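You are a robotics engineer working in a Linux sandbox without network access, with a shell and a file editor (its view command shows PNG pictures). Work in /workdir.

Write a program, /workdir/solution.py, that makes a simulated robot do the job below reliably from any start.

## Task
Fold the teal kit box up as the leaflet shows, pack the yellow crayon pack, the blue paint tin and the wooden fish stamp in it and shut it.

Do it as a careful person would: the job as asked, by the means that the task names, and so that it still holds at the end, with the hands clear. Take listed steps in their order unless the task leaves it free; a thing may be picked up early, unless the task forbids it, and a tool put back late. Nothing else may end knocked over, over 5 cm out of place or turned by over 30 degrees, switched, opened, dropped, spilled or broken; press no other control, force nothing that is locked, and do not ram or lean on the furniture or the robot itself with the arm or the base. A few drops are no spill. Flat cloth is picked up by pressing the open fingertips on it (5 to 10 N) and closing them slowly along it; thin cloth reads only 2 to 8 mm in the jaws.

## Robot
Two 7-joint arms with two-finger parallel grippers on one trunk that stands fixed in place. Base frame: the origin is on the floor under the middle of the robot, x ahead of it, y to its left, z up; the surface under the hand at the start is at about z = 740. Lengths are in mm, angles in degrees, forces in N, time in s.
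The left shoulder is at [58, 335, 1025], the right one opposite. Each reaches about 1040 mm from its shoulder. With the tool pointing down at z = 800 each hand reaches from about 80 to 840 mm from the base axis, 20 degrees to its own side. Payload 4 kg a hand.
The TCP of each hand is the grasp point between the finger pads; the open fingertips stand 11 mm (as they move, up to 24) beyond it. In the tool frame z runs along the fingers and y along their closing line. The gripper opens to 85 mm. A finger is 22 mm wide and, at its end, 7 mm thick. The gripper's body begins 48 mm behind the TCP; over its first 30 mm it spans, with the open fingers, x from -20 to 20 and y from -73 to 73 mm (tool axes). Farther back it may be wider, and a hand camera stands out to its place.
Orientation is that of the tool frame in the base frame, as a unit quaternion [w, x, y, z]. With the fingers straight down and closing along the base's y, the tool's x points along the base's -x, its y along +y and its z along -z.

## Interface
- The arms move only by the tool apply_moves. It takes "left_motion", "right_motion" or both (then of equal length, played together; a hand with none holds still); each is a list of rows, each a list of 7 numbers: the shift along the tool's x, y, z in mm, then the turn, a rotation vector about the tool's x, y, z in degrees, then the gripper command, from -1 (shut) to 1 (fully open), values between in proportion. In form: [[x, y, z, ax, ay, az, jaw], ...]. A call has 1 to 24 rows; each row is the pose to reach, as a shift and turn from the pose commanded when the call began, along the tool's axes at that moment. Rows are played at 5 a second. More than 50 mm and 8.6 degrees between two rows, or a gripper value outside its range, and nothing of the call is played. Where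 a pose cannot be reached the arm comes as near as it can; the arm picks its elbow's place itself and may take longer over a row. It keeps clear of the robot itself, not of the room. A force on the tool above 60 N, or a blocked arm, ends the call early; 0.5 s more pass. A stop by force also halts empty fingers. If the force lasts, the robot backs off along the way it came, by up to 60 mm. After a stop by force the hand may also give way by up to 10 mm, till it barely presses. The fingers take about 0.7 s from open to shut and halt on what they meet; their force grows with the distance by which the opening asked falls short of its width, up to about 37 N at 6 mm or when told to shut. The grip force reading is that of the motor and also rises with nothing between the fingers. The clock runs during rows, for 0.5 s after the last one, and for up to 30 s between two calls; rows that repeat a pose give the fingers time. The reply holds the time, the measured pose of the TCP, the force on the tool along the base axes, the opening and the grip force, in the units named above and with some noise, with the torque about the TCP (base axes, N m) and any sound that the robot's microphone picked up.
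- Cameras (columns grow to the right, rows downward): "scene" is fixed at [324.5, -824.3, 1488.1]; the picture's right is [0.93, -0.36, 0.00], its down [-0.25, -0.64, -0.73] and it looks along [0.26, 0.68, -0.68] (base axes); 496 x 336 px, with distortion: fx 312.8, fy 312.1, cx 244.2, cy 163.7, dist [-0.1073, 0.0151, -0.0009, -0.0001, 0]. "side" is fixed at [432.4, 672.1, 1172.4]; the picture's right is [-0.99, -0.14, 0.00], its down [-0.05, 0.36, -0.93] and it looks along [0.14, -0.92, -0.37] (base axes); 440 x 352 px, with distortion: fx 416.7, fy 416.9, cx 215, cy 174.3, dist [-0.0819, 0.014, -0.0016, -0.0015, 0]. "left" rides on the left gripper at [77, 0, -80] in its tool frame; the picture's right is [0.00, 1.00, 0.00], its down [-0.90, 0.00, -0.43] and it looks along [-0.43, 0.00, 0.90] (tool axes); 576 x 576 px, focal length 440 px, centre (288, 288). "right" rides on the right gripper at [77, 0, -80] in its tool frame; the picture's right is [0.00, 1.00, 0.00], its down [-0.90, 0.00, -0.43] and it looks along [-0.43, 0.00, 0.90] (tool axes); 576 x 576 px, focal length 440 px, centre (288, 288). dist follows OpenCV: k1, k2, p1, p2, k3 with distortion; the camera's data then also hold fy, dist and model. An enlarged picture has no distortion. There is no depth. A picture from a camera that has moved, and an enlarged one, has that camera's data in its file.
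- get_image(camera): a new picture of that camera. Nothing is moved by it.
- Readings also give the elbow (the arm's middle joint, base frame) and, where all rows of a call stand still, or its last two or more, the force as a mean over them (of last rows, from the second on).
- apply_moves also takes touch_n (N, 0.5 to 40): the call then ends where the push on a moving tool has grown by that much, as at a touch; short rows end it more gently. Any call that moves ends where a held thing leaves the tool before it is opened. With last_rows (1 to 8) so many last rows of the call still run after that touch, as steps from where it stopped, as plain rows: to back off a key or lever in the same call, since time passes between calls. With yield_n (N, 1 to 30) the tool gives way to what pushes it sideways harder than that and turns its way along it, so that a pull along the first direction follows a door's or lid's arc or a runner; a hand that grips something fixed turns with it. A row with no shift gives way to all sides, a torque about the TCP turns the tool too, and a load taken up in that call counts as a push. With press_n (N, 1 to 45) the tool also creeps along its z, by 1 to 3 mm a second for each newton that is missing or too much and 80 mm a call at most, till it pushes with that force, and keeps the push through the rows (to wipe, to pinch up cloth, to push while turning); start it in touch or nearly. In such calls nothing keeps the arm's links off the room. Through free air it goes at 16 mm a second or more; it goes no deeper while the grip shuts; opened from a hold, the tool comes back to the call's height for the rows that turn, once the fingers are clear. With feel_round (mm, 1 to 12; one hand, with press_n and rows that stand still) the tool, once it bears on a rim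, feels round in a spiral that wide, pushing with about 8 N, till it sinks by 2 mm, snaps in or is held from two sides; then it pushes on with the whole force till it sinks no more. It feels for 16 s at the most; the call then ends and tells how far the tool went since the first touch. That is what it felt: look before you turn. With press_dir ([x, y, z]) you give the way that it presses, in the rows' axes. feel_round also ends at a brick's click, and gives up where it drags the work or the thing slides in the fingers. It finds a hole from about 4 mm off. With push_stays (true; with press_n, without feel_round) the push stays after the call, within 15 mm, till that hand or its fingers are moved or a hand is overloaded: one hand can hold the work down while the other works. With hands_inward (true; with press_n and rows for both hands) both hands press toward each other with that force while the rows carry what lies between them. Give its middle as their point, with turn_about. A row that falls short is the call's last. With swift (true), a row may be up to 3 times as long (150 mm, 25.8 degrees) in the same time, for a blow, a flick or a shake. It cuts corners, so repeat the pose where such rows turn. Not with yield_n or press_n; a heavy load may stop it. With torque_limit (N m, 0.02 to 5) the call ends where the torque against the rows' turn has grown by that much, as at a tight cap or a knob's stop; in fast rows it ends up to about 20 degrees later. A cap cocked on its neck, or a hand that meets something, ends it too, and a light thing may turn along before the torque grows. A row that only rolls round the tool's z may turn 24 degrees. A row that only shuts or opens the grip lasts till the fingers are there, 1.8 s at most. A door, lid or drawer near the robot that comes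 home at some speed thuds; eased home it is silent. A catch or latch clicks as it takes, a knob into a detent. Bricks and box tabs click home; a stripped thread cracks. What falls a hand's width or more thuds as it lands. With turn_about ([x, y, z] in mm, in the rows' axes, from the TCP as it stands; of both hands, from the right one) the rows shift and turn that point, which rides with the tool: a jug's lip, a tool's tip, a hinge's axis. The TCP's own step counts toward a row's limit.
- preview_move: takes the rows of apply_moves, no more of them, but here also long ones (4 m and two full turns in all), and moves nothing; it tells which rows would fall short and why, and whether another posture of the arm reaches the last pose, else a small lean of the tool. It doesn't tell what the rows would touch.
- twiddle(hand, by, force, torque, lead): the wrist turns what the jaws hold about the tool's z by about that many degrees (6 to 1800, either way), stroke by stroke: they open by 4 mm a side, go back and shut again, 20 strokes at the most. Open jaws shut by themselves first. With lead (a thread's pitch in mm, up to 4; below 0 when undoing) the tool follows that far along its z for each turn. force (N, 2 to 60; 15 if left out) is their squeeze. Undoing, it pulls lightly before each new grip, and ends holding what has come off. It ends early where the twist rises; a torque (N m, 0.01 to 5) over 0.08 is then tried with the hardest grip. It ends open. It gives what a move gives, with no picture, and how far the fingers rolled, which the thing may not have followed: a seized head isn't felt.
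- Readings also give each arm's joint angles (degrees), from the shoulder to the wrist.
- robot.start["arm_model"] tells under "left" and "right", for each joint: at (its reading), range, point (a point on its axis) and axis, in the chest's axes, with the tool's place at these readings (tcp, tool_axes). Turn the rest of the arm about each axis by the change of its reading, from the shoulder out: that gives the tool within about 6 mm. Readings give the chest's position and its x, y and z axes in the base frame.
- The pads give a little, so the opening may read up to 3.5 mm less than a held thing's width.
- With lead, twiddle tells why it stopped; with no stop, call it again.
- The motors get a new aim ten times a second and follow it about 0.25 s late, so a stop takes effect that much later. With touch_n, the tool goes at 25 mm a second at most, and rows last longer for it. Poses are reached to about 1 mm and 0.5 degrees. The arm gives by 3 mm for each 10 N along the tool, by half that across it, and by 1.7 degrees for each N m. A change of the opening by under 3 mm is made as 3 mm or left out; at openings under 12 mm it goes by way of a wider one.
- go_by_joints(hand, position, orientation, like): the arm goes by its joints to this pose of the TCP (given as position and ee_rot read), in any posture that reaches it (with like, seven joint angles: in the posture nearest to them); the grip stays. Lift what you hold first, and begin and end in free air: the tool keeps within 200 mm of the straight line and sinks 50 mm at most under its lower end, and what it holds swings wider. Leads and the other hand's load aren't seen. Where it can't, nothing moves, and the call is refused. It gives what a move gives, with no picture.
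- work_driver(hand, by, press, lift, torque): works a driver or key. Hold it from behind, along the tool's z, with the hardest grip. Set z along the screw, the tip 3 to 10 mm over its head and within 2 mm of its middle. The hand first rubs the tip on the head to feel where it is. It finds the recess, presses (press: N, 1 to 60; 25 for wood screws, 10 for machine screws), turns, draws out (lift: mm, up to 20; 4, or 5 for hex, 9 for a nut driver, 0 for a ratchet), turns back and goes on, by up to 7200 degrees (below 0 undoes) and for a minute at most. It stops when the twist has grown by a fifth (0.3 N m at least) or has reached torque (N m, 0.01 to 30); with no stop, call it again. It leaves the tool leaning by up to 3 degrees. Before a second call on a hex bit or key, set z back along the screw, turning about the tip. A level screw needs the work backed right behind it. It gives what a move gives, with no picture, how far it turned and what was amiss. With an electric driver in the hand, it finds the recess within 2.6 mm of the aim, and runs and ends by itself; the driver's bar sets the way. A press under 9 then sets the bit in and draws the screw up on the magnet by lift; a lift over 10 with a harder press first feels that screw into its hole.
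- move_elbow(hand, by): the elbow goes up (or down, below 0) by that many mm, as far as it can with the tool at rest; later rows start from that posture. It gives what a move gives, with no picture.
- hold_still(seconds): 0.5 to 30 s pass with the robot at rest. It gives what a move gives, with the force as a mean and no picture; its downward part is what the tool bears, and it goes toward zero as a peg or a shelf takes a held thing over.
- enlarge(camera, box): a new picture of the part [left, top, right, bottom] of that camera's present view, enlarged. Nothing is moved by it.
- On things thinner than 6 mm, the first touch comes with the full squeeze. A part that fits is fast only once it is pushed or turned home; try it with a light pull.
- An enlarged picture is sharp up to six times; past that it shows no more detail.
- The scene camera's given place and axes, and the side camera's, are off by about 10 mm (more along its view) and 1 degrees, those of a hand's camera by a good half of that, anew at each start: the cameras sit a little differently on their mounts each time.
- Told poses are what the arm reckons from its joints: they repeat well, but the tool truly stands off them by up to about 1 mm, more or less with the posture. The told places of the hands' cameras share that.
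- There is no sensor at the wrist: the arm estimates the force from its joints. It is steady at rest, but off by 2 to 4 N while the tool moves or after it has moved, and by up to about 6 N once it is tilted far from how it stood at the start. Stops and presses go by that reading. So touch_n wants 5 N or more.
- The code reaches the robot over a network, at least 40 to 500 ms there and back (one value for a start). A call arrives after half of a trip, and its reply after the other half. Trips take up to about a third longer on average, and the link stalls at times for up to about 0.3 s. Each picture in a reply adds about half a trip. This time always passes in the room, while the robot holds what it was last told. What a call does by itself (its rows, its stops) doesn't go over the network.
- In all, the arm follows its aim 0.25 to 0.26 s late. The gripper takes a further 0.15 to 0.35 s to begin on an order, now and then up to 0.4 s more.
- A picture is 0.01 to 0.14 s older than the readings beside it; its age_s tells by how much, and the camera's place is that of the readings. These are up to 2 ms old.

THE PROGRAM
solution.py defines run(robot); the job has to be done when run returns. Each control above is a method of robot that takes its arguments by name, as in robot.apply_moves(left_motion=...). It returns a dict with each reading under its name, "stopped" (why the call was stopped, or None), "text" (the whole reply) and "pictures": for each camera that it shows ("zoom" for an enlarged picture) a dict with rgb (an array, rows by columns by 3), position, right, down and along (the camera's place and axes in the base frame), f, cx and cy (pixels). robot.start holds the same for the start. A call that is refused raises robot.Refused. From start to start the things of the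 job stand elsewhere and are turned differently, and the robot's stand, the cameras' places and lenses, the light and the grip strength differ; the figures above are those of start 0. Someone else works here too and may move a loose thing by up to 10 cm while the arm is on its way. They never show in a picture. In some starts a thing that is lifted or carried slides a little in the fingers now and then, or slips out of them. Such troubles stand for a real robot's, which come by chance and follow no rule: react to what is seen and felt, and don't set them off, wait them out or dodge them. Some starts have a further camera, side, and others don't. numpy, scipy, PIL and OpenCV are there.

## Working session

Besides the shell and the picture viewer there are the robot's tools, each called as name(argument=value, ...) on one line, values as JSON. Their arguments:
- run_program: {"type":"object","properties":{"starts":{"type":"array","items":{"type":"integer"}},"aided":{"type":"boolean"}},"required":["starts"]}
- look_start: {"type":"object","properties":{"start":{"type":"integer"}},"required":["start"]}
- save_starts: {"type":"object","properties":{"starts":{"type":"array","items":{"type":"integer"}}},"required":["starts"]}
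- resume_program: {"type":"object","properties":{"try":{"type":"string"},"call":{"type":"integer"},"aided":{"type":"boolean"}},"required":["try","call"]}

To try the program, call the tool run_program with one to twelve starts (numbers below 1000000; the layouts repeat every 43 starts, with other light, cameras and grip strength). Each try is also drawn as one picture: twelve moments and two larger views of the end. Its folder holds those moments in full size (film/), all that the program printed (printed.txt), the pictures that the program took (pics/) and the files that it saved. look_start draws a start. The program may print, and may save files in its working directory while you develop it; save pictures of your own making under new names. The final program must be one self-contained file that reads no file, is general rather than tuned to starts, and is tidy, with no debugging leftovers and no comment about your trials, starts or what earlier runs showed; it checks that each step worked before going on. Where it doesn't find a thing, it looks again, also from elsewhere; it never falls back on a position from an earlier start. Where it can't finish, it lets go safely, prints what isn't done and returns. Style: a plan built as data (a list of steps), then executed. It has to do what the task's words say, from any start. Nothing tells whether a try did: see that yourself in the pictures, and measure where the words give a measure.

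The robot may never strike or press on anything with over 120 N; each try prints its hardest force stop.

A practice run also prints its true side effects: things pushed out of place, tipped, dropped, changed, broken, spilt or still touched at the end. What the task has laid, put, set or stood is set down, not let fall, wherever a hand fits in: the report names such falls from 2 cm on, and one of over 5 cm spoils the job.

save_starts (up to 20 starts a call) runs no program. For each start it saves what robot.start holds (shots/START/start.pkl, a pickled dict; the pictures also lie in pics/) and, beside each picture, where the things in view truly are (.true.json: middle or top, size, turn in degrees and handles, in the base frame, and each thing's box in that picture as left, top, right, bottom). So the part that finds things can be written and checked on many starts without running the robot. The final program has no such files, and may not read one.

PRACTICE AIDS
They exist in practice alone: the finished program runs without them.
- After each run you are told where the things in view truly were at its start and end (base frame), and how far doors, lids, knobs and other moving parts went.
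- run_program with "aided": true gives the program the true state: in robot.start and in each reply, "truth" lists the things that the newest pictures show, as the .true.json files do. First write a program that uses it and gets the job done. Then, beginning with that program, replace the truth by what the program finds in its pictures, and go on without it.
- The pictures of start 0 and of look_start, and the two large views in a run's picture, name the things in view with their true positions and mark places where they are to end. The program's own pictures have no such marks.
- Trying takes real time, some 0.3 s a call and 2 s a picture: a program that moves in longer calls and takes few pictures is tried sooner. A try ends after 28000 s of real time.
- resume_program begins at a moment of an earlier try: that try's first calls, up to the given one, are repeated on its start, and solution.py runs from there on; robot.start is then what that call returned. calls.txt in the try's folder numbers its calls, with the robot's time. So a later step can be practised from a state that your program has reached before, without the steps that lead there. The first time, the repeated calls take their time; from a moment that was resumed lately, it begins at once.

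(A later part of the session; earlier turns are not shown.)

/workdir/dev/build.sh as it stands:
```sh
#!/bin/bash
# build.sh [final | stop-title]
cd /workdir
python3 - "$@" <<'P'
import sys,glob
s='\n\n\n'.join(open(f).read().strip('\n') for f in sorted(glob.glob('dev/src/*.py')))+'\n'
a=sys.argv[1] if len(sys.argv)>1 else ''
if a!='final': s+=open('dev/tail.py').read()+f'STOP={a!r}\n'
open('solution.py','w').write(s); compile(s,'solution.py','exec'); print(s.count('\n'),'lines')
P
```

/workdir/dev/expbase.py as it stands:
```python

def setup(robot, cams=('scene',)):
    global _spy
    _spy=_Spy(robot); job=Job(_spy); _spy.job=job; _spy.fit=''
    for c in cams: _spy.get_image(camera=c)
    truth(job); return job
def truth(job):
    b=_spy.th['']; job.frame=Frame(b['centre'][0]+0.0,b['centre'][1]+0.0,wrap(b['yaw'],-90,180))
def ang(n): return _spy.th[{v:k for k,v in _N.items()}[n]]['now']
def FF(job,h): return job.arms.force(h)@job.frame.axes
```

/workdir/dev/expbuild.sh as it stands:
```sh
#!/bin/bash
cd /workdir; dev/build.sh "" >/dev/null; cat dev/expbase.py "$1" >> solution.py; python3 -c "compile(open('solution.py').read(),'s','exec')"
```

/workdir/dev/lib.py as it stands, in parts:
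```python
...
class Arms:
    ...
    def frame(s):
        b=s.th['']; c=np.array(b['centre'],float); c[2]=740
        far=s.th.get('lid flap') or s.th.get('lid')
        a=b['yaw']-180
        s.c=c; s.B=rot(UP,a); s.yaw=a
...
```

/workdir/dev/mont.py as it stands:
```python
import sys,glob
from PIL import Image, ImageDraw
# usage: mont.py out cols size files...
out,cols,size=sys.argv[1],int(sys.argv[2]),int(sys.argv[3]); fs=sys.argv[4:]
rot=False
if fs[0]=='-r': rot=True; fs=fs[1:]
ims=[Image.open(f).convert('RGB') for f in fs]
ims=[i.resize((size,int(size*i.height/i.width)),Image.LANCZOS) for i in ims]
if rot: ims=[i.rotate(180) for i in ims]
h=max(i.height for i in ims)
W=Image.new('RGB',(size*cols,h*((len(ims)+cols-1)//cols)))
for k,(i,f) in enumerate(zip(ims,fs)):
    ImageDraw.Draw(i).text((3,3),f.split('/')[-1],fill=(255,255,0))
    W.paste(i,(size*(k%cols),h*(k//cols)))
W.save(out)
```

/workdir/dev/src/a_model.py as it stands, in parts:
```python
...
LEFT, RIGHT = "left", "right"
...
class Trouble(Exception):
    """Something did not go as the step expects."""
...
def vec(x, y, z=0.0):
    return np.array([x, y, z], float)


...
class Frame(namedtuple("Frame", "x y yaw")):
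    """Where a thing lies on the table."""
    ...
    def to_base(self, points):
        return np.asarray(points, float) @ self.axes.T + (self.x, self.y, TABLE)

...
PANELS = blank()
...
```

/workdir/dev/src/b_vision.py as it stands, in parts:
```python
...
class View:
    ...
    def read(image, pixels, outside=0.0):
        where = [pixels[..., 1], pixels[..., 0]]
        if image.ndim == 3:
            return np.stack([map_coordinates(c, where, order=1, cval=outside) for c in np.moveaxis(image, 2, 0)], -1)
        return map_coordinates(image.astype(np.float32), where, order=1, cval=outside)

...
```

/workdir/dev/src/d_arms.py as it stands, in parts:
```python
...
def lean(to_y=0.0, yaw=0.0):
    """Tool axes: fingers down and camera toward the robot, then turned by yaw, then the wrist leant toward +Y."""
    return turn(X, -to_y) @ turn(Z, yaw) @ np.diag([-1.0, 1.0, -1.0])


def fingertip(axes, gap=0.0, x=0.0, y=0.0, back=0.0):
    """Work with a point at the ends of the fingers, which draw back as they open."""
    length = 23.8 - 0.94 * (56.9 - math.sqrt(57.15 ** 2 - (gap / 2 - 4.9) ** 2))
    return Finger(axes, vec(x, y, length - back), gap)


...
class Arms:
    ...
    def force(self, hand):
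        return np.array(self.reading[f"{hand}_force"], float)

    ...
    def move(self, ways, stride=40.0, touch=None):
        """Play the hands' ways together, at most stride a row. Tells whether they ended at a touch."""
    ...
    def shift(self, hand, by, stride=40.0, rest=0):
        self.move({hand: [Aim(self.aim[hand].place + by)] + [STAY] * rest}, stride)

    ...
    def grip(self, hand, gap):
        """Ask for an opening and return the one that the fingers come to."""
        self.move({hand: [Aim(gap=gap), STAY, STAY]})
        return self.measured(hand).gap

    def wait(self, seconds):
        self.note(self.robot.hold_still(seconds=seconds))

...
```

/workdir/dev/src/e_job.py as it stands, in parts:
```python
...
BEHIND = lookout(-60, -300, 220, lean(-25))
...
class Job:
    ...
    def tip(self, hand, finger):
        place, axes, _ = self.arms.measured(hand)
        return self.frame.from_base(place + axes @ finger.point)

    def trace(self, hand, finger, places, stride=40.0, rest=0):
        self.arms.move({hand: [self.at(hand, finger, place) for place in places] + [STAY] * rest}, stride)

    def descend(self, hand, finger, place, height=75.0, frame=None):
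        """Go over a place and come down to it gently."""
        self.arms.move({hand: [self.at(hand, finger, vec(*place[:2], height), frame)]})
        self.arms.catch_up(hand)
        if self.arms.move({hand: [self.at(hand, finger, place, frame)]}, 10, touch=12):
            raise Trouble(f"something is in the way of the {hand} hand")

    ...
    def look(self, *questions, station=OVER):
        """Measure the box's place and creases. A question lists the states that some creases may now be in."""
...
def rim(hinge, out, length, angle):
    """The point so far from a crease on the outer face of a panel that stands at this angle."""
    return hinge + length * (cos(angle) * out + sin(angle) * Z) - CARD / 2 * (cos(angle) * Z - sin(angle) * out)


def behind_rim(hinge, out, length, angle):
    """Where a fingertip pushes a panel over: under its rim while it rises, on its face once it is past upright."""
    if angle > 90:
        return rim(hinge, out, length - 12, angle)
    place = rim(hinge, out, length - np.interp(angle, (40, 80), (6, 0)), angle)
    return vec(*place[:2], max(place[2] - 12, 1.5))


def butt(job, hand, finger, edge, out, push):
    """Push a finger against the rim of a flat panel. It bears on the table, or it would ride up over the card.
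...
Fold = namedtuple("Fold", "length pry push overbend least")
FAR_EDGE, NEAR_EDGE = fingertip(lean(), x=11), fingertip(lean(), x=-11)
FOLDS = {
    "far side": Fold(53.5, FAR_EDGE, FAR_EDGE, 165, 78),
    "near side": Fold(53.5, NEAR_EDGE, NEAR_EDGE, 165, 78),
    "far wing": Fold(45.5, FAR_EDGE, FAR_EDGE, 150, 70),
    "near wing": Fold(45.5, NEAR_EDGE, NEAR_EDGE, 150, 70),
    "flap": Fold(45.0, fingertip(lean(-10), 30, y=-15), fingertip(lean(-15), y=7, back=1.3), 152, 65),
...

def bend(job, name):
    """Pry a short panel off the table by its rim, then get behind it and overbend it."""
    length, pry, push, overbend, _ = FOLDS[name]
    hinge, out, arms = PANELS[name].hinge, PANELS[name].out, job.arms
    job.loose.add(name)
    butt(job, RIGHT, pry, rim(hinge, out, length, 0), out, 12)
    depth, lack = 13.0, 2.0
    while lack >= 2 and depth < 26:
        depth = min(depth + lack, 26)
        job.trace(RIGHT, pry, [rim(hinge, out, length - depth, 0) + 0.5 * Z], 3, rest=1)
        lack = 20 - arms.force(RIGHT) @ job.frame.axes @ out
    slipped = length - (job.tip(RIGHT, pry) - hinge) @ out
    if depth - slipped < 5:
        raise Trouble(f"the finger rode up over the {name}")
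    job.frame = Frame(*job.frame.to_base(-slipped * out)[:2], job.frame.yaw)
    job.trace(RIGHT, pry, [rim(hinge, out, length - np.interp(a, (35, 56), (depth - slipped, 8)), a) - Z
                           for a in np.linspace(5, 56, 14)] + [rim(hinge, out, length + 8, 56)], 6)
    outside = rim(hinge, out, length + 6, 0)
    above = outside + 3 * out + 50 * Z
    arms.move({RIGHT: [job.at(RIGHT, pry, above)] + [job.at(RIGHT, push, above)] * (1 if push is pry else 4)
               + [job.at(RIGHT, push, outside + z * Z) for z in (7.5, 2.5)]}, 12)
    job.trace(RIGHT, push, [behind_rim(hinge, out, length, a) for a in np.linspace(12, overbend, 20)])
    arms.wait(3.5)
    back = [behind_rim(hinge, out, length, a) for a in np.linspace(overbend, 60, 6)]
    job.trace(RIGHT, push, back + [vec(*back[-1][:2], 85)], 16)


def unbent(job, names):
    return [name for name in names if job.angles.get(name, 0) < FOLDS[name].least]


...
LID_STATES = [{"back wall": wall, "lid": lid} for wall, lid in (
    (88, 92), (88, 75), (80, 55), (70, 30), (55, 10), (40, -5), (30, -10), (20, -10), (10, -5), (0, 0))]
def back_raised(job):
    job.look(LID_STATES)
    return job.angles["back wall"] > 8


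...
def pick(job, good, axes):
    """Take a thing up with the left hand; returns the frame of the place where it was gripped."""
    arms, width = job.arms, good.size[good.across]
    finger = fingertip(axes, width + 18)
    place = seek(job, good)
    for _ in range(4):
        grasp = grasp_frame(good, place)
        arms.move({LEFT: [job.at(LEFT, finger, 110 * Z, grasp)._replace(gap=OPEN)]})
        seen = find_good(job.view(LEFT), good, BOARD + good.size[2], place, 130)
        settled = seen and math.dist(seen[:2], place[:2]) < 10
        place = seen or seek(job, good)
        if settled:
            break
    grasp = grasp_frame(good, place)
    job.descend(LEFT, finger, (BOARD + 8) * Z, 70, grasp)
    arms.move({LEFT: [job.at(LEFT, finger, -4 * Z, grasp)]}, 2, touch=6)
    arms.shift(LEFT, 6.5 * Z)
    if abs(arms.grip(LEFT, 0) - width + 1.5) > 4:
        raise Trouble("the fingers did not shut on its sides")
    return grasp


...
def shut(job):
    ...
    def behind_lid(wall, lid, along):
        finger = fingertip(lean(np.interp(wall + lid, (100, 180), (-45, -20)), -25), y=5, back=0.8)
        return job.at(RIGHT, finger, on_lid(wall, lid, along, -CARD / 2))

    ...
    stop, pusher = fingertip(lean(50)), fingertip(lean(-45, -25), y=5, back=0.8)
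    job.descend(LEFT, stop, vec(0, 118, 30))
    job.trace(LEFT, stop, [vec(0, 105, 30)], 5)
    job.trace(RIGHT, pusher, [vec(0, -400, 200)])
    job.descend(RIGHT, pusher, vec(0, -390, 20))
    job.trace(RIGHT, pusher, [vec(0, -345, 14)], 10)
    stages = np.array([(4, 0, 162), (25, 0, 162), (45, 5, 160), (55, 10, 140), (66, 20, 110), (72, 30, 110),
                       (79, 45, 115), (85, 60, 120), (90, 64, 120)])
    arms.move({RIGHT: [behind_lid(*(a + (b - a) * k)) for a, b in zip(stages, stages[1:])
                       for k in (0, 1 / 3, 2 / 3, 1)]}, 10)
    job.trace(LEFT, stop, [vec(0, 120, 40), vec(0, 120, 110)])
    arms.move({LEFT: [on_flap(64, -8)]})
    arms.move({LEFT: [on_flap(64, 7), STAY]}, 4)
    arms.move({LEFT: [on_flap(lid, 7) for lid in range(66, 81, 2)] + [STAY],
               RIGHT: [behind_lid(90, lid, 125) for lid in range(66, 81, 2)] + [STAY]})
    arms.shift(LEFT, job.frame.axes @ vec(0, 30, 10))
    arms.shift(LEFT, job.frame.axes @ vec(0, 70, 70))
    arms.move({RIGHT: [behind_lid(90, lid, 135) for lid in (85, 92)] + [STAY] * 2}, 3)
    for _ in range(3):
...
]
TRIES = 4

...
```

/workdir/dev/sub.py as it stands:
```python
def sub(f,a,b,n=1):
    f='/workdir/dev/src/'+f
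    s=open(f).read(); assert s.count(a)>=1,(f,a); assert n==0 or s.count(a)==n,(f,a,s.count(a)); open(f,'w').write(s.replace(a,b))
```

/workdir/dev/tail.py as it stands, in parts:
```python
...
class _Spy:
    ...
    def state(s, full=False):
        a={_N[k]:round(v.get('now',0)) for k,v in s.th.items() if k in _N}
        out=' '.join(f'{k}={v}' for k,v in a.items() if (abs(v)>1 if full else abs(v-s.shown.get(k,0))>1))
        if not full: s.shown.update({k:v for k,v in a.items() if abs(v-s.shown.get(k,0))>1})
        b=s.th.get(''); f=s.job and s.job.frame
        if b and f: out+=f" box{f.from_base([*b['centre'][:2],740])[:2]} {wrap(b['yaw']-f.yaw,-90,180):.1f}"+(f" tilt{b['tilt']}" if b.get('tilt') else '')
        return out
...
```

```bash
cd /workdir; grep -n "^ *64\b\|^64\b" runs/050_start33/calls.txt | head -3 | cut -c1-200; cat > dev/x1.py <<'E'
def run(robot):
    job=setup(robot); a=job.arms
    a.aim[RIGHT]=a.aim[RIGHT]._replace(gap=0)
    for k in range(12):
        try: a.shift(RIGHT,vec(-2,0,-3 if k==0 else 0),4)
        except Trouble as e: print(e)
        print(k,job.tip(RIGHT,FAR_EDGE),FF(job,RIGHT),job.tip(LEFT,fingertip(lean())),FF(job,LEFT),_spy.state(True),a.reading['left_joint angles'])
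E
dev/expbuild.sh dev/x1.py
```

```text
64:64 138.3 s apply_moves
```

resume_program(try="050_start33", call=64, aided=true)

```text
start 33: the program ran to its end; ended at 152 s after 13 calls; force stops 0; side effects: kitbox is still touched; kitbox left side is still touched; picture: runs/051_start33/film.png
truly, at the start (base frame, mm): teal kit box middle [521.0, -269.0, 741.0], turned 161.0 degrees; yellow crayon pack middle [617.0, 63.0, 757.0], turned -91.0 degrees; teal kit box inside top [520.0, -270.0, 743.0], turned 161.0 degrees; blue paint tin middle [532.0, 64.0, 757.0], turned -91.0 degrees; wooden fish stamp middle [449.0, 65.0, 758.0], turned -91.0 degrees; teal kit box right side middle [409.0, -230.0, 741.0], turned to 0.0 degrees (shut 90.0, open 0.0); teal kit box back wall middle [480.0, -385.0, 741.0], turned to -0.0 degrees (shut 90.0, open 0.0); teal kit box right back ear middle [369.0, -346.0, 741.0], turned to 0.0 degrees (shut 90.0, open 0.0); goods board middle [532.0, 64.0, 744.0], turned -91.0 degrees; teal kit box left side middle [632.0, -308.0, 741.0], turned to -0.0 degrees (shut 90.0, open 0.0); teal kit box left back ear middle [592.0, -423.0, 741.0], turned to 0.0 degrees (shut 90.0, open 0.0); teal kit box front wall middle [561.0, -152.0, 741.0], turned to -0.0 degrees (shut 90.0, open 0.0); teal kit box right front ear middle [450.0, -114.0, 741.0], turned to -0.0 degrees (shut 90.0, open 0.0); teal kit box lid middle [441.0, -497.0, 741.0], turned to -0.0 degrees (shut 90.0, open 0.0); teal kit box right lid wing middle [338.0, -465.0, 741.0], turned to 0.0 degrees (shut 90.0, open 0.0); teal kit box wall top middle [571.0, -124.0, 741.0], turned to -0.0 degrees (shut 90.0, open 0.0)
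truly, at the end (base frame, mm): teal kit box middle [484.0, -247.0, 741.0], turned 179.0 degrees; yellow crayon pack middle [617.0, 63.0, 757.0], turned -91.0 degrees; teal kit box inside top [484.0, -249.0, 743.0], turned 179.0 degrees; blue paint tin middle [532.0, 64.0, 757.0], turned -91.0 degrees; wooden fish stamp middle [449.0, 65.0, 758.0], turned -91.0 degrees; teal kit box left side middle [602.0, -249.0, 742.0], turned to 0.2 degrees (shut 90.0, open 0.0); teal kit box right side middle [392.0, -246.0, 768.0], turned to 89.7 degrees (shut 90.0, open 0.0); teal kit box front wall middle [486.0, -124.0, 742.0], turned to 0.1 degrees (shut 90.0, open 0.0); teal kit box wall top middle [486.0, -94.0, 742.0], turned to 0.0 degrees (shut 90.0, open 0.0); teal kit box right front ear middle [376.0, -129.0, 768.0], turned to -36.8 degrees (shut 90.0, open 0.0); teal kit box left back ear middle [600.0, -372.0, 742.0], turned to 0.2 degrees (shut 90.0, open 0.0); teal kit box left front ear middle [604.0, -127.0, 742.0], turned to 0.1 degrees (shut 90.0, open 0.0); teal kit box inner wall middle [486.0, -65.0, 742.0], turned to 0.0 degrees (shut 90.0, open 0.0); teal kit box back wall middle [482.0, -370.0, 741.0], turned to 0.1 degrees (shut 90.0, open 0.0); teal kit box right back ear middle [373.0, -362.0, 768.0], turned to -36.8 degrees (shut 90.0, open 0.0); teal kit box leaflet middle [864.0, -213.0, 873.0], turned -98.0 degrees
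truly, parts that move: teal kit box right side turns from 90 (shut) to 0 (open) degrees: 0 at the start, 0 to 158.4 on the way, 89.7 at the end; teal kit box back wall turns from 90 (shut) to 0 (open) degrees: -0 at the start, -0 to 0.1 on the way, 0.1 at the end; teal kit box right back ear turns from 90 (shut) to 0 (open) degrees: 0 at the start, -69.9 to 0.6 on the way, -36.8 at the end; teal kit box left side turns from 90 (shut) to 0 (open) degrees: -0 at the start, -0 to 0.3 on the way, 0.2 at the end; teal kit box left back ear turns from 90 (shut) to 0 (open) degrees: 0 at the start, 0 to 0.2 on the way, 0.2 at the end; teal kit box front wall turns from 90 (shut) to 0 (open) degrees: -0 at the start, -0 to 0.1 on the way, 0.1 at the end; teal kit box right front ear turns from 90 (shut) to 0 (open) degrees: -0 at the start, -70 to 0.1 on the way, -36.8 at the end; teal kit box lid turns from 90 (shut) to 0 (open) degrees: -0 at the start, -0 to -0 on the way, 0 at the end
0 [149.9  -0.6   0.1] [-0.2 -2.1 10.8] [-15.2  21.9   4. ] [ 1.4  3.2 34.6] nS=90 nFE=-37 nBE=-37 box[0. 0.] 0.0 [23.6, 61.7, -33.2, 83.8, 5.3, 16.4, 140.3]
1 [149.8  -0.6   0.1] [ 4.7 -1.9  9.7] [-15.2  21.9   4. ] [ 1.2  3.3 34.9] nS=90 nFE=-37 nBE=-37 box[0. 0.] 0.0 [23.6, 61.7, -33.2, 83.8, 5.3, 16.4, 140.3]
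2 [148.3  -0.5   0.1] [ 5.  -1.7  9.5] [-15.2  21.9   4. ] [ 1.2  3.4 34.7] nS=90 nFE=-37 nBE=-37 box[0. 0.] 0.0 [23.6, 61.7, -33.2, 83.8, 5.3, 16.4, 140.3]
3 [145.9  -0.3   0.2] [ 5.1 -1.   9.2] [-15.2  21.9   4. ] [ 1.1  3.3 34.8] nS=90 nFE=-37 nBE=-37 box[0. 0.] 0.0 [23.6, 61.7, -33.2, 83.8, 5.3, 16.4, 140.3]
4 [144.9  -0.4   0. ] [ 6.3 -0.7  9. ] [-15.2  21.9   4. ] [ 1.1  3.4 34.9] nS=90 nFE=-37 nBE=-37 box[0. 0.] 0.0 [23.6, 61.6, -33.2, 83.8, 5.3, 16.4, 140.3]
5 [144.8  -0.4   0.1] [10.6 -0.9  7.8] [-15.2  21.9   4. ] [ 1.1  3.5 35. ] nS=90 nFE=-37 nBE=-37 box[0. 0.] 0.0 [23.6, 61.6, -33.2, 83.8, 5.3, 16.4, 140.3]
6 [144.8  -0.4   0.1] [15.  -0.4  6.4] [-15.2  21.9   4. ] [ 0.8  3.8 35.4] nS=90 nFE=-37 nBE=-37 box[0. 0.] 0.0 [23.6, 61.6, -33.2, 83.8, 5.3, 16.4, 140.3]
7 [144.7  -0.7   0.1] [17.7  0.3  5.4] [-15.3  21.9   4. ] [ 0.8  3.6 35.2] nS=90 nFE=-37 nBE=-37 box[0. 0.] 0.0 [23.6, 61.6, -33.2, 83.8, 5.3, 16.4, 140.3]
8 [143.2  -1.2   0.1] [19.5 -0.2  4.6] [-16.4  21.9   3.8] [ 0.5  4.5 35.4] nS=90 nFE=-37 nBE=-37 box[-1.  0.] 0.0 [23.6, 61.6, -33.3, 83.8, 5.3, 16.6, 140.4]
9 [141.9  -1.7   0.1] [20.7 -0.4  3.9] [-17.5  21.9   3.8] [-0.8  4.  36.2] nS=90 nFE=-37 nBE=-37 box[-2.  0.] 0.0 [23.6, 61.6, -33.4, 83.8, 5.3, 16.8, 140.5]
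10 [140.8  -2.5  -0. ] [22.  -0.5  3.8] [-18.7  21.8   3.7] [-1.8  3.5 36.2] nS=90 nFE=-37 nBE=-37 box[-4.  0.] -1.0 [23.6, 61.7, -33.5, 83.8, 5.4, 16.9, 140.6]
11 [139.2  -3.    0.3] [23.8 -1.2  3.6] [-19.9  21.8   4. ] [-4.3  4.2 36.7] nS=90 nFE=-37 nBE=-37 box[-5.  0.] -1.0 [23.6, 61.6, -33.5, 83.9, 5.3, 17.0, 140.6]
```

```bash
cd /workdir/dev; python3 - <<'E'
from sub import sub
sub('e_job.py','''    "far wing": Fold(45.5, FAR_EDGE, FAR_EDGE, 150, 70),
    "near wing": Fold(45.5, NEAR_EDGE, NEAR_EDGE, 150, 70),''','''    "far wing": Fold(45.5, FAR_EDGE, FAR_EDGE, 165, 87),
    "near wing": Fold(45.5, NEAR_EDGE, NEAR_EDGE, 165, 87),''')
s=open('src/e_job.py').read()
a=s.index('def bend(job, name):'); b=s.index('def unbent(job, names):')
new='''def pry(job, name):
    """Push on the rim of a flat panel till the card is about to slide, and lift it by friction."""
    length, finger = FOLDS[name].length, FOLDS[name].pry
    hinge, out = PANELS[name].hinge, PANELS[name].out
    butt(job, RIGHT, finger, rim(hinge, out, length, 0), out, 12)
    depth, lack = 13.0, 2.0
    while lack >= 2 and depth < 26:
        depth = min(depth + lack, 26)
        job.trace(RIGHT, finger, [rim(hinge, out, length - depth, 0) + 0.5 * Z], 3, rest=1)
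        lack = 20 - job.arms.force(RIGHT) @ job.frame.axes @ out
    slipped = length - (job.tip(RIGHT, finger) - hinge) @ out
    if depth - slipped < 5:
        raise Trouble(f"the finger rode up over the {name}")
    job.frame = Frame(*job.frame.to_base(-slipped * out)[:2], job.frame.yaw)
    job.trace(RIGHT, finger, [rim(hinge, out, length - np.interp(a, (35, 56), (depth - slipped, 8)), a) - Z
                              for a in np.linspace(5, 56, 14)] + [rim(hinge, out, length + 8, 56)], 6)


def bend(job, name):
    """Get behind a short panel, prying it up if it lies flat, and overbend it."""
    length, _, finger, overbend, _ = FOLDS[name]
    hinge, out = PANELS[name].hinge, PANELS[name].out
    job.loose.add(name)
    if job.angles.get(name, 0) < 15:
        pry(job, name)
    outside = rim(hinge, out, length + 6, 0)
    job.descend(RIGHT, finger, outside + 7.5 * Z, 65)
    job.trace(RIGHT, finger, [outside + 2.5 * Z]
              + [behind_rim(hinge, out, length, a) for a in np.linspace(12, overbend, 20)])
    job.arms.wait(3.5)
    back = [behind_rim(hinge, out, length, a) for a in np.linspace(overbend, 60, 6)]
    job.trace(RIGHT, finger, back + [vec(*back[-1][:2], 85)], 16)


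'''
open('src/e_job.py','w').write(s[:a]+new+s[b:])
sub('e_job.py','''    if abs(arms.grip(LEFT, 0) - width + 1.5) > 4:
        raise''','''    if abs(arms.grip(LEFT, 0) - width + 1.5) > 4:
        arms.grip(LEFT, finger.gap)
        raise''')
sub('e_job.py','''    arms.move({RIGHT: [behind_lid(*(a + (b - a) * k)) for a, b in zip(stages, stages[1:])
                       for k in (0, 1 / 3, 2 / 3, 1)]}, 10)
''','''    way = [behind_lid(*(a + (b - a) * k)) for a, b in zip(stages, stages[1:]) for k in (0, 1 / 3, 2 / 3, 1)]
    if arms.move({RIGHT: way}, 10, touch=22):
        raise Trouble("a wing of the lid is caught")
''')
sub('e_job.py','''    job.look(LID_STATES)
    return job.angles["back wall"] + job.angles["lid"] > 174''','''    job.look(LID_STATES, [{"flap": angle} for angle in (88, 40, 0)], station=BEHIND)
    return job.angles["back wall"] + job.angles["lid"] > 174 and job.angles["flap"] > 60''')
sub('e_job.py','TRIES = 4','TRIES = 5')
E
cd ..; dev/build.sh ""; grep -h "slide the lid" runs/050_start{13,37}/printed.txt | cut -c1-60
```

```text
1197 lines
[201] t=424 slide the lid within reach x1 ok | share 0.88 [ 
[184] t=377 slide the lid within reach x1 ok | share 0.86 [ 
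```

resume_program(try="050_start13", call=201, aided=true)

```text
start 13: the program ran to its end; ended at 929 s after 188 calls; force stops 1, the hardest at 60 N; side effects: none; picture: runs/052_start13/film.png
truly, at the start (base frame, mm): teal kit box middle [559.0, -250.0, 741.0], turned -167.0 degrees; yellow crayon pack middle [622.0, 91.0, 757.0], turned -73.0 degrees; teal kit box inside top [560.0, -252.0, 743.0], turned -167.0 degrees; blue paint tin middle [540.0, 65.0, 757.0], turned -73.0 degrees; wooden fish stamp middle [461.0, 41.0, 758.0], turned -73.0 degrees; teal kit box right side middle [444.0, -276.0, 741.0], turned to 0.0 degrees (shut 90.0, open 0.0); teal kit box right front ear middle [417.0, -156.0, 741.0], turned to -0.0 degrees (shut 90.0, open 0.0); teal kit box front wall middle [532.0, -130.0, 741.0], turned to -0.0 degrees (shut 90.0, open 0.0); teal kit box right back ear middle [471.0, -395.0, 741.0], turned to 0.0 degrees (shut 90.0, open 0.0); teal kit box wall top middle [526.0, -101.0, 741.0], turned to -0.0 degrees (shut 90.0, open 0.0); teal kit box back wall middle [586.0, -370.0, 741.0], turned to -0.0 degrees (shut 90.0, open 0.0); teal kit box inner wall middle [519.0, -72.0, 741.0], turned to -0.0 degrees (shut 90.0, open 0.0); teal kit box left side middle [675.0, -224.0, 741.0], turned to 0.0 degrees (shut 90.0, open 0.0); teal kit box left front ear middle [648.0, -105.0, 741.0], turned to -0.0 degrees (shut 90.0, open 0.0); goods board middle [540.0, 65.0, 744.0], turned -73.0 degrees; teal kit box left back ear middle [701.0, -344.0, 741.0], turned to 0.0 degrees (shut 90.0, open 0.0)
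truly, at the end (base frame, mm): teal kit box middle [502.0, -169.0, 741.0], turned -179.0 degrees; yellow crayon pack middle [473.0, -147.0, 752.0], turned -179.0 degrees; teal kit box inside top [502.0, -171.0, 743.0], turned -179.0 degrees; blue paint tin middle [504.0, -221.0, 752.0], turned -180.0 degrees; wooden fish stamp middle [556.0, -146.0, 753.0], turned -91.0 degrees; goods board middle [541.0, 64.0, 744.0], turned -72.0 degrees; teal kit box wall top middle [501.0, -76.0, 795.0], turned to 81.9 degrees (shut 90.0, open 0.0); teal kit box right front ear middle [438.0, -77.0, 768.0], turned to 89.6 degrees (shut 90.0, open 0.0); teal kit box front wall middle [501.0, -73.0, 768.0], turned to 89.5 degrees (shut 90.0, open 0.0); teal kit box lid flap middle [501.0, -84.0, 779.0], turned to 89.1 degrees (shut 90.0, open 0.0); teal kit box right back ear middle [442.0, -264.0, 768.0], turned to 90.0 degrees (shut 90.0, open 0.0); teal kit box inner wall middle [501.0, -80.0, 769.0], turned to 97.3 degrees (shut 90.0, open 0.0); teal kit box back wall middle [504.0, -267.0, 768.0], turned to 87.5 degrees (shut 90.0, open 0.0); teal kit box left front ear middle [563.0, -75.0, 768.0], turned to 89.6 degrees (shut 90.0, open 0.0); teal kit box left back ear middle [566.0, -262.0, 768.0], turned to 89.6 degrees (shut 90.0, open 0.0); teal kit box lid middle [502.0, -177.0, 798.0], turned to 90.3 degrees (shut 90.0, open 0.0)
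truly, parts that move: teal kit box right side turns from 90 (shut) to 0 (open) degrees: 0 at the start, 0 to 157.9 on the way, 90 at the end; teal kit box right front ear turns from 90 (shut) to 0 (open) degrees: -0 at the start, -68.3 to 162.4 on the way, 89.6 at the end; teal kit box front wall turns from 90 (shut) to 0 (open) degrees: -0 at the start, -0 to 90.6 on the way, 89.5 at the end; teal kit box right back ear turns from 90 (shut) to 0 (open) degrees: 0 at the start, -68.2 to 161.1 on the way, 90 at the end; teal kit box wall top turns from 90 (shut) to 0 (open) degrees: -0 at the start, -0 to 98 on the way, 81.9 at the end; teal kit box back wall turns from 90 (shut) to 0 (open) degrees: -0 at the start, -0.1 to 90.5 on the way, 87.5 at the end; teal kit box inner wall turns from 90 (shut) to 0 (open) degrees: -0 at the start, -1.6 to 111 on the way, 97.3 at the end; teal kit box left side turns from 90 (shut) to 0 (open) degrees: 0 at the start, 0 to 155.5 on the way, 89.5 at the end
restored /workdir/runs/050_start13/job.pkl 8
[72] t=581 fold the lid's wings and flap up x2 ok | share 0.88 [ 501.4 -170.1    0.4] err[ 0.4 -1.1] 0.4 est: fW=95 nW=94 | nS=90 nFE=90 h0=90 nBE=92 h1=82 h2=97 fS=89 fFE=90 fBE=92 nW=94 FL=88 fW=93 box[-0.4  1.1] -0.4
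[94] t=630 raise the back wall x1 ok | share 0.88 [ 502.3 -174.     0.8] err[ 1.3 -2. ] -0.2 est: BW=34 LID=-1 | nS=90 nFE=90 h0=90 nBE=92 h1=82 BW=32 h2=97 fS=89 fFE=90 fBE=92 nW=90 LID=-2 FL=88 fW=93 box[-1.3  2. ] 0.2
[116] t=673 pack the crayon pack x1 ok | share 0.88 [ 502.4 -173.3    0.8] err[ 1.4 -1.4] -0.2 est: BW=33 LID=0 | nS=90 nFE=90 h0=90 nBE=92 h1=82 BW=32 h2=97 fS=89 fFE=90 fBE=92 nW=90 LID=-2 FL=88 fW=93 box[-1.4  1.4] 0.2
[138] t=719 pack the paint tin x1 ok | share 0.89 [ 502.2 -173.2    0.9] err[ 1.2 -1.2] -0.1 est: BW=32 LID=2 | nS=90 nFE=90 h0=90 nBE=92 h1=82 BW=32 h2=97 fS=89 fFE=90 fBE=92 nW=90 LID=-2 FL=88 fW=93 box[-1.2  1.2] 0.1
[160] t=763 pack the fish stamp x1 ok | share 0.89 [ 502.3 -173.3    0.9] err[ 1.3 -1.3] -0.1 est: BW=31 LID=3 | nS=90 nFE=90 h0=90 nBE=92 h1=82 BW=32 h2=97 fS=89 fFE=90 fBE=92 nW=90 LID=-2 FL=88 fW=93 box[-1.3  1.3] 0.1
[188] t=928 shut the lid x1 ok | share 0.68 [ 502.5 -170.3    1.2] err[ 0.5 -1.3] 0.2 est: BW=94 LID=93 | nS=90 nFE=90 h0=90 nBE=90 h1=82 BW=88 h2=97 fS=90 fFE=90 fBE=90 nW=90 LID=90 FL=89 fW=93 box[-0.5  1.3] -0.2
ALL DONE
```

```bash
cd /workdir; sed -n '/== fold the lid.s wings and flap up #1/,/== raise/p' runs/052_start13/moves.txt | grep -v 'pic \|look:\|descend\|bear' | cut -c1-190; sed -n '/== shut the lid #1/,$p' runs/052_start13/moves.txt | grep 'shut:10[4-9]\|fit\|pic' | cut -c1-190
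```

```text
== fold the lid's wings and flap up #1
[1] 429 fold:769>hold:563>stand:588>approach:484  r:[ -60.2 -294.   210.7] F[-0.8  0.9 -0.2] g85 nS=90 nFE=90 h0=90 nBE=92 h1=82 h2=97 fS=89 fFE=90 fBE=92 box[-0.7  1.3] -0.0
[2] 432 fold:769>hold:563>stand:588>approach:484  l:[   0.4 -199.5  120.8] F[ 0.1  1.6 -1.4] g0  box[-0.7  1.3] -0.0
[5] 437 fold:769>hold:566  l:[   2.  -203.     4.6] F[-3.3  7.2 16.5] g0  box[ 0.3 -1.7] -0.0
   fit 1 share 0.66 [ 491.4 -172.8    0.3] err[ 0.3 -1.8] 0.3 nS=90 nFE=90 nBE=90 fS=90 fFE=90 fBE=90 h0=90 h1=82 h2=98 FL=85
[11] 448 fold:771>bend:754>pry:734>butt:711  r:[ 150.2 -221.6    0.1] F[-2.1 -0.5  6.9] g0  box[ 0.3 -1.7] -0.0
[12] 450 fold:771>bend:754>pry:734>butt:714  r:[ 140.5 -222.9    0.2] F[18.6  0.2  0.3] g0  box[-1.7 -2.7] -0.0
[13] 451 fold:771>bend:754>pry:738  r:[ 137.7 -223.6    3.1] F[20.5 -0.5 -0.9] g0 fW=4 box[-2.7 -2.7] -0.0
[14] 455 fold:771>bend:754>pry:744  r:[ 129.5 -221.4   45.2] F[-0.9  0.4 -1. ] g0 fW=21 box[ 3.  -2.7] -0.0
[17] 463 fold:771>bend:757  r:[  67.1 -221.9   13.5] F[2.6 2.  4.1] g0 fW=161 box[ 3.  -2.7] -0.0
[18] 468 fold:771>bend:759>wait:504  l:[   3.6 -204.1    4.4] F[-6.4  6.2 27.3] g0 r:[  67.  -222.    13.3] F[2.6 1.9 3.5] g0  box[ 3.  -2.7] -0.0
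[19] 470 fold:771>bend:761  r:[ 120.2 -222.3   85.6] F[-0.5  0.5 -0.9] g0 fW=93 box[ 3.  -2.7] -0.0
[22] 478 fold:771>bend:754>pry:734>butt:711  r:[-149.4 -221.7   -3. ] F[-0.6  1.9  0.7] g0  box[ 3.  -2.7] -0.0
[23] 480 fold:771>bend:754>pry:734>butt:714  r:[-137.2 -222.4    1. ] F[-13.    0.8   0.5] g0  box[ 7.  -2.7] -0.0
[24] 482 fold:771>bend:754>pry:738  r:[-134.7 -223.     1. ] F[-14.2   0.3   2.2] g0  box[ 9.  -2.7] -0.0
[25] 483 fold:771>bend:754>pry:738  r:[-131.  -223.3    1.1] F[-17.3   0.4   5.8] g0  box[11.  -1.7] -0.0
[26] 484 fold:771>bend:754>pry:738  r:[-128.7 -222.9    1.1] F[-18.3  -2.1   2.7] g0  box[12.  -0.7] 1.0
[27] 488 fold:771>bend:754>pry:744  r:[-129.2 -222.5   45.2] F[-0.4  2.2 -1.7] g0 nW=19 box[-1.7 -0.7] 1.0
[30] 497 fold:771>bend:757  r:[ -66.7 -220.6   12.9] F[-2.6  2.6  4.3] g0 nW=162 box[-1.7 -0.7] 1.0
[31] 501 fold:771>bend:759>wait:504  l:[   2.6 -201.9    4.5] F[ 6.3  0.3 21.8] g0 r:[ -66.6 -220.7   12.7] F[-2.2  2.5  3.9] g0  box[-1.7 -0.7] 1.0
[32] 504 fold:771>bend:761  r:[-120.9 -221.3   85.3] F[-0.1  0.7 -0.5] g0 nW=94 box[-1.7 -0.7] 1.0
   fit 2 share 0.79 [ 498.2 -170.2    0.7] err[ 1.2 -0.2] -0.3 nS=90 nFE=90 nBE=90 fS=90 fFE=90 fBE=90 h0=90 h1=82 h2=98 FL=0 fW=-13 nW=0
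   fit 2 share 0.89 [ 498.6 -170.6    0.8] err[ 1.6 -0.7] -0.2 nS=90 nFE=90 nBE=90 fS=90 fFE=90 fBE=90 h0=90 h1=82 h2=98 FL=0 fW=95 nW=94
== fold the lid's wings and flap up #2
[43] 522 fold:769>hold:563>stand:588>approach:484  r:[ -62.9 -294.9  210.4] F[-0.7  2.4 -1.4] g85  box[-1.6  0.7] 0.2
[44] 526 fold:769>hold:563>stand:588>approach:484  l:[  -3.4 -200.7  118.8] F[-0.3  1.2 -1.7] g0  box[-1.6  0.7] 0.2
[47] 531 fold:769>hold:566  l:[   2.2 -202.1    4.3] F[-3.7  7.3 17.7] g0  box[ 0.4 -1.4] 0.2
   fit 1 share 0.66 [ 499.3 -172.7    0.9] err[ 0.3 -0.8] -0.1 nS=90 nFE=90 nBE=90 fS=90 fFE=90 fBE=90 h0=90 h1=82 h2=98 FL=0 fW=95 nW=94
[53] 540 fold:771>bend:754>pry:734>butt:711  r:[  -0.8 -370.6    2.8] F[-2.3  1.5  8.1] g30  box[ 0.4 -1.4] 0.2
[54] 542 fold:771>bend:754>pry:734>butt:714  r:[   0.1 -361.7    3.4] F[  1.6 -14.5   6.1] g32  box[ 0.4 -1.4] 0.2
[55] 543 fold:771>bend:754>pry:738  r:[  -0.9 -360.2    3.7] F[  2.4 -16.4   0.9] g33  box[ 1.4 -0.4] 0.2
[56] 545 fold:771>bend:754>pry:738  r:[  -0.9 -358.6    4.2] F[  0.9 -19.3   0.3] g33  box[1.4 0.6] -0.8
[57] 549 fold:771>bend:754>pry:744  r:[  -0.8 -348.3   47.1] F[-0.2  1.5 -1.1] g30 FL=21 box[ 1.4 -2.5] -0.8
[60] 558 fold:771>bend:757  r:[   0.5 -310.2   16.8] F[ 0.2 -0.4  1.6] g0 FL=152 box[ 1.4 -2.5] -0.8
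[61] 563 fold:771>bend:759>wait:504  l:[   2.9 -204.1    4.3] F[-3.   8.1 28.9] g0 r:[   0.6 -310.1   16.2] F[0.7 0.6 1.7] g0 FL=154 box[ 2.4 -3.5] -0.8
[62] 566 fold:771>bend:761  r:[   0.  -360.6   81.1] F[-1.5  1.9 -0.9] g0 FL=88 box[ 2.4 -3.5] -0.8
   fit 2 share 0.90 [ 501.4 -170.3    0.5] err[ 0.4 -1.3] 0.5 nS=90 nFE=90 nBE=90 fS=90 fFE=90 fBE=90 h0=90 h1=82 h2=98 FL=89 fW=94 nW=94
   fit 2 share 0.88 [ 501.4 -170.1    0.4] err[ 0.4 -1.1] 0.4 nS=90 nFE=90 nBE=90 fS=90 fFE=90 fBE=90 h0=90 h1=82 h2=98 FL=89 fW=95 nW=94
== raise the back wall #1
[164] 774 shut:1040  l:[ -0.1 105.2  30.5] F[ 0.   2.1 -3.1] g0  box[-1.3  1.3] 0.1
[165] 776 shut:1041  r:[  -2.1 -402.5  196.3] F[-0.8  2.8 -0.8] g0  box[-1.3  1.3] 0.1
[166] 778 shut:1042>descend:554  r:[  -2.7 -392.6   71.8] F[-0.5  2.4 -0.3] g0  box[-1.3  1.3] 0.1
[167] 780 shut:1042>descend:556  r:[  -1.9 -392.7   15.9] F[-1.4  1.9  0.1] g0  box[-1.3  1.3] 0.1
[168] 782 shut:1043  r:[  -1.4 -347.9   10.1] F[-0.2  0.7 -0.4] g0  box[-1.3  1.3] 0.1
[169] 791 shut:1047  r:[  -2.  -240.9  156.4] F[-0.9  1.6  0. ] g0 LID=1 box[-1.3  1.3] 0.1
[170] 799 shut:1047  r:[ -2.2 -85.9 154.9] F[-0.1 -0.7 -0.5] g0 BW=90 LID=8 box[-1.3  1.3] 0.1
[171] 804 shut:1047  r:[ -2.4   7.4 105.2] F[-0.1  1.2  1.7] g0 LID=63 box[-1.3  3.3] 0.1
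[172] 806 shut:1049  l:[ -0.2 120.7 110.9] F[-1.   1.  -2.7] g0  box[-1.3  3.3] 0.1
[173] 806 shut:1050  l:[  0.   91.4 119.4] F[-0.8  2.  -2.2] g0  box[-1.3  3.3] 0.1
[174] 808 shut:1051  l:[ -0.3  78.  113.4] F[ 0.3  3.9 -1.9] g0 BW=87 LID=68 FL=101 box[-1.3  3.3] 0.1
[175] 811 shut:1052  l:[-0.2 87.4 63.2] F[-0.   4.5 -4.1] g0 r:[-2.  21.4 76. ] F[-0.7 -1.   3.8] g0 LID=83 FL=110 box[-1.3  3.3] 0.1
[176] 812 shut:1054  l:[ -0.5 117.2  73.2] F[ 1.2  0.9 -2.8] g0 FL=94 box[-1.3  3.3] 0.1
[177] 814 shut:1055  l:[ -0.6 186.8 142.9] F[-2.   2.1 -3.5] g0  box[-1.3  3.3] 0.1
[178] 817 shut:1056  r:[-1.7 34.5 53. ] F[-2.8 -0.8 10.9] g0 LID=92 FL=89 box[-1.3  3.3] 0.1
[179] 848 shut:1058>wait:504  l:[ -0.6 186.8 142.9] F[-1.4  2.4 -3.4] g0 r:[-1.3 34.8 53. ] F[-2.1 -0.2 10.6] g0  box[-0.3  3.3] 0.1
[180] 878 shut:1058>wait:504  l:[ -0.6 186.8 142.9] F[-1.4  2.2 -3.3] g0 r:[-1.4 35.  53.1] F[-1.6  0.2 10.4] g0  box[-0.2  4.3] 0.1
[181] 909 shut:1058>wait:504  l:[ -0.6 186.8 142.9] F[-1.1  2.3 -3.6] g0 r:[-1.3 35.  53.1] F[-1.4  0.5 10.3] g0  box[-0.2  4.3] 0.1
[182] 911 shut:1059  r:[-1.9 34.2 73.5] F[-1.   2.3 -1.7] g0 LID=90 box[-0.2  4.3] 0.1
[183] 913 is_shut:1063>clear:582>approach:484  r:[ -2.3  27.  147.4] F[-0.8  1.9 -1.4] g0  box[-0.2  4.3] 0.1
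[184] 924 is_shut:1064>wait:504  l:[ -0.6 186.8 142.9] F[-1.4  2.2 -3.2] g0 r:[ -2.4  27.3 147. ] F[-0.8  2.  -1.4] g0  box[-0.2  4.3] 0.1
[185] 926 is_shut:1065>look:599>stand:588>approach:484  l:[-55.6 297.5 210.9] F[-0.5  1.9 -0.7] g85  box[-0.2  4.3] 0.1
[186] 928 is_shut:1065>look:599>stand:588>approach:484  r:[ -64.  -294.3  211. ] F[-0.7  3.3 -0.7] g85 nBE=90 fBE=90 box[-0.2  4.3] 0.1
[187] 928 is_shut:1065>look:600>view:591 pic right
[188] 928 is_shut:1065>look:600>view:591 pic left
   fit 2 share 0.68 [ 502.5 -170.3    1.2] err[ 0.5 -1.3] 0.2 nS=90 nFE=90 nBE=90 fS=90 fFE=90 fBE=90 h0=90 h1=82 h2=98 FL=88 fW=95 nW=94 BW=94 LID=93
```

View /workdir/runs/052_start13/film.png

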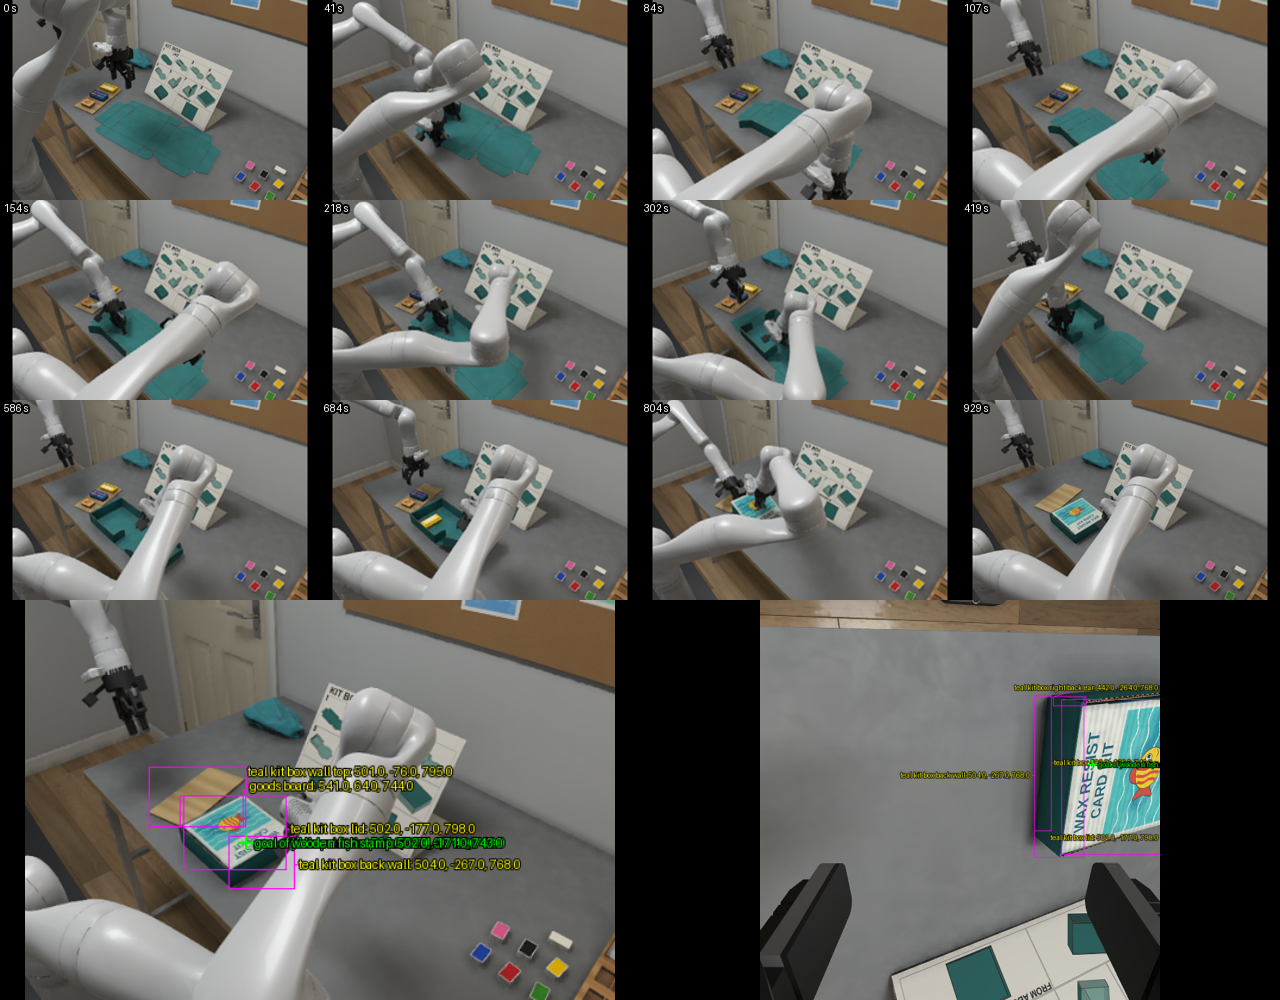

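```bash
cd /workdir; ls runs/052_start13/pics/*.png | tail -2; ls runs/050_start6/pics/*.png | tail -2; python3 dev/mont.py dev/m.png 3 480 $(ls runs/052_start13/pics/*.png | tail -1) $(ls runs/050_start6/pics/*.png | tail -2)
```

```text
runs/052_start13/pics/443_right.png
runs/052_start13/pics/444_left.png
runs/050_start6/pics/434_right.png
runs/050_start6/pics/435_left.png
```

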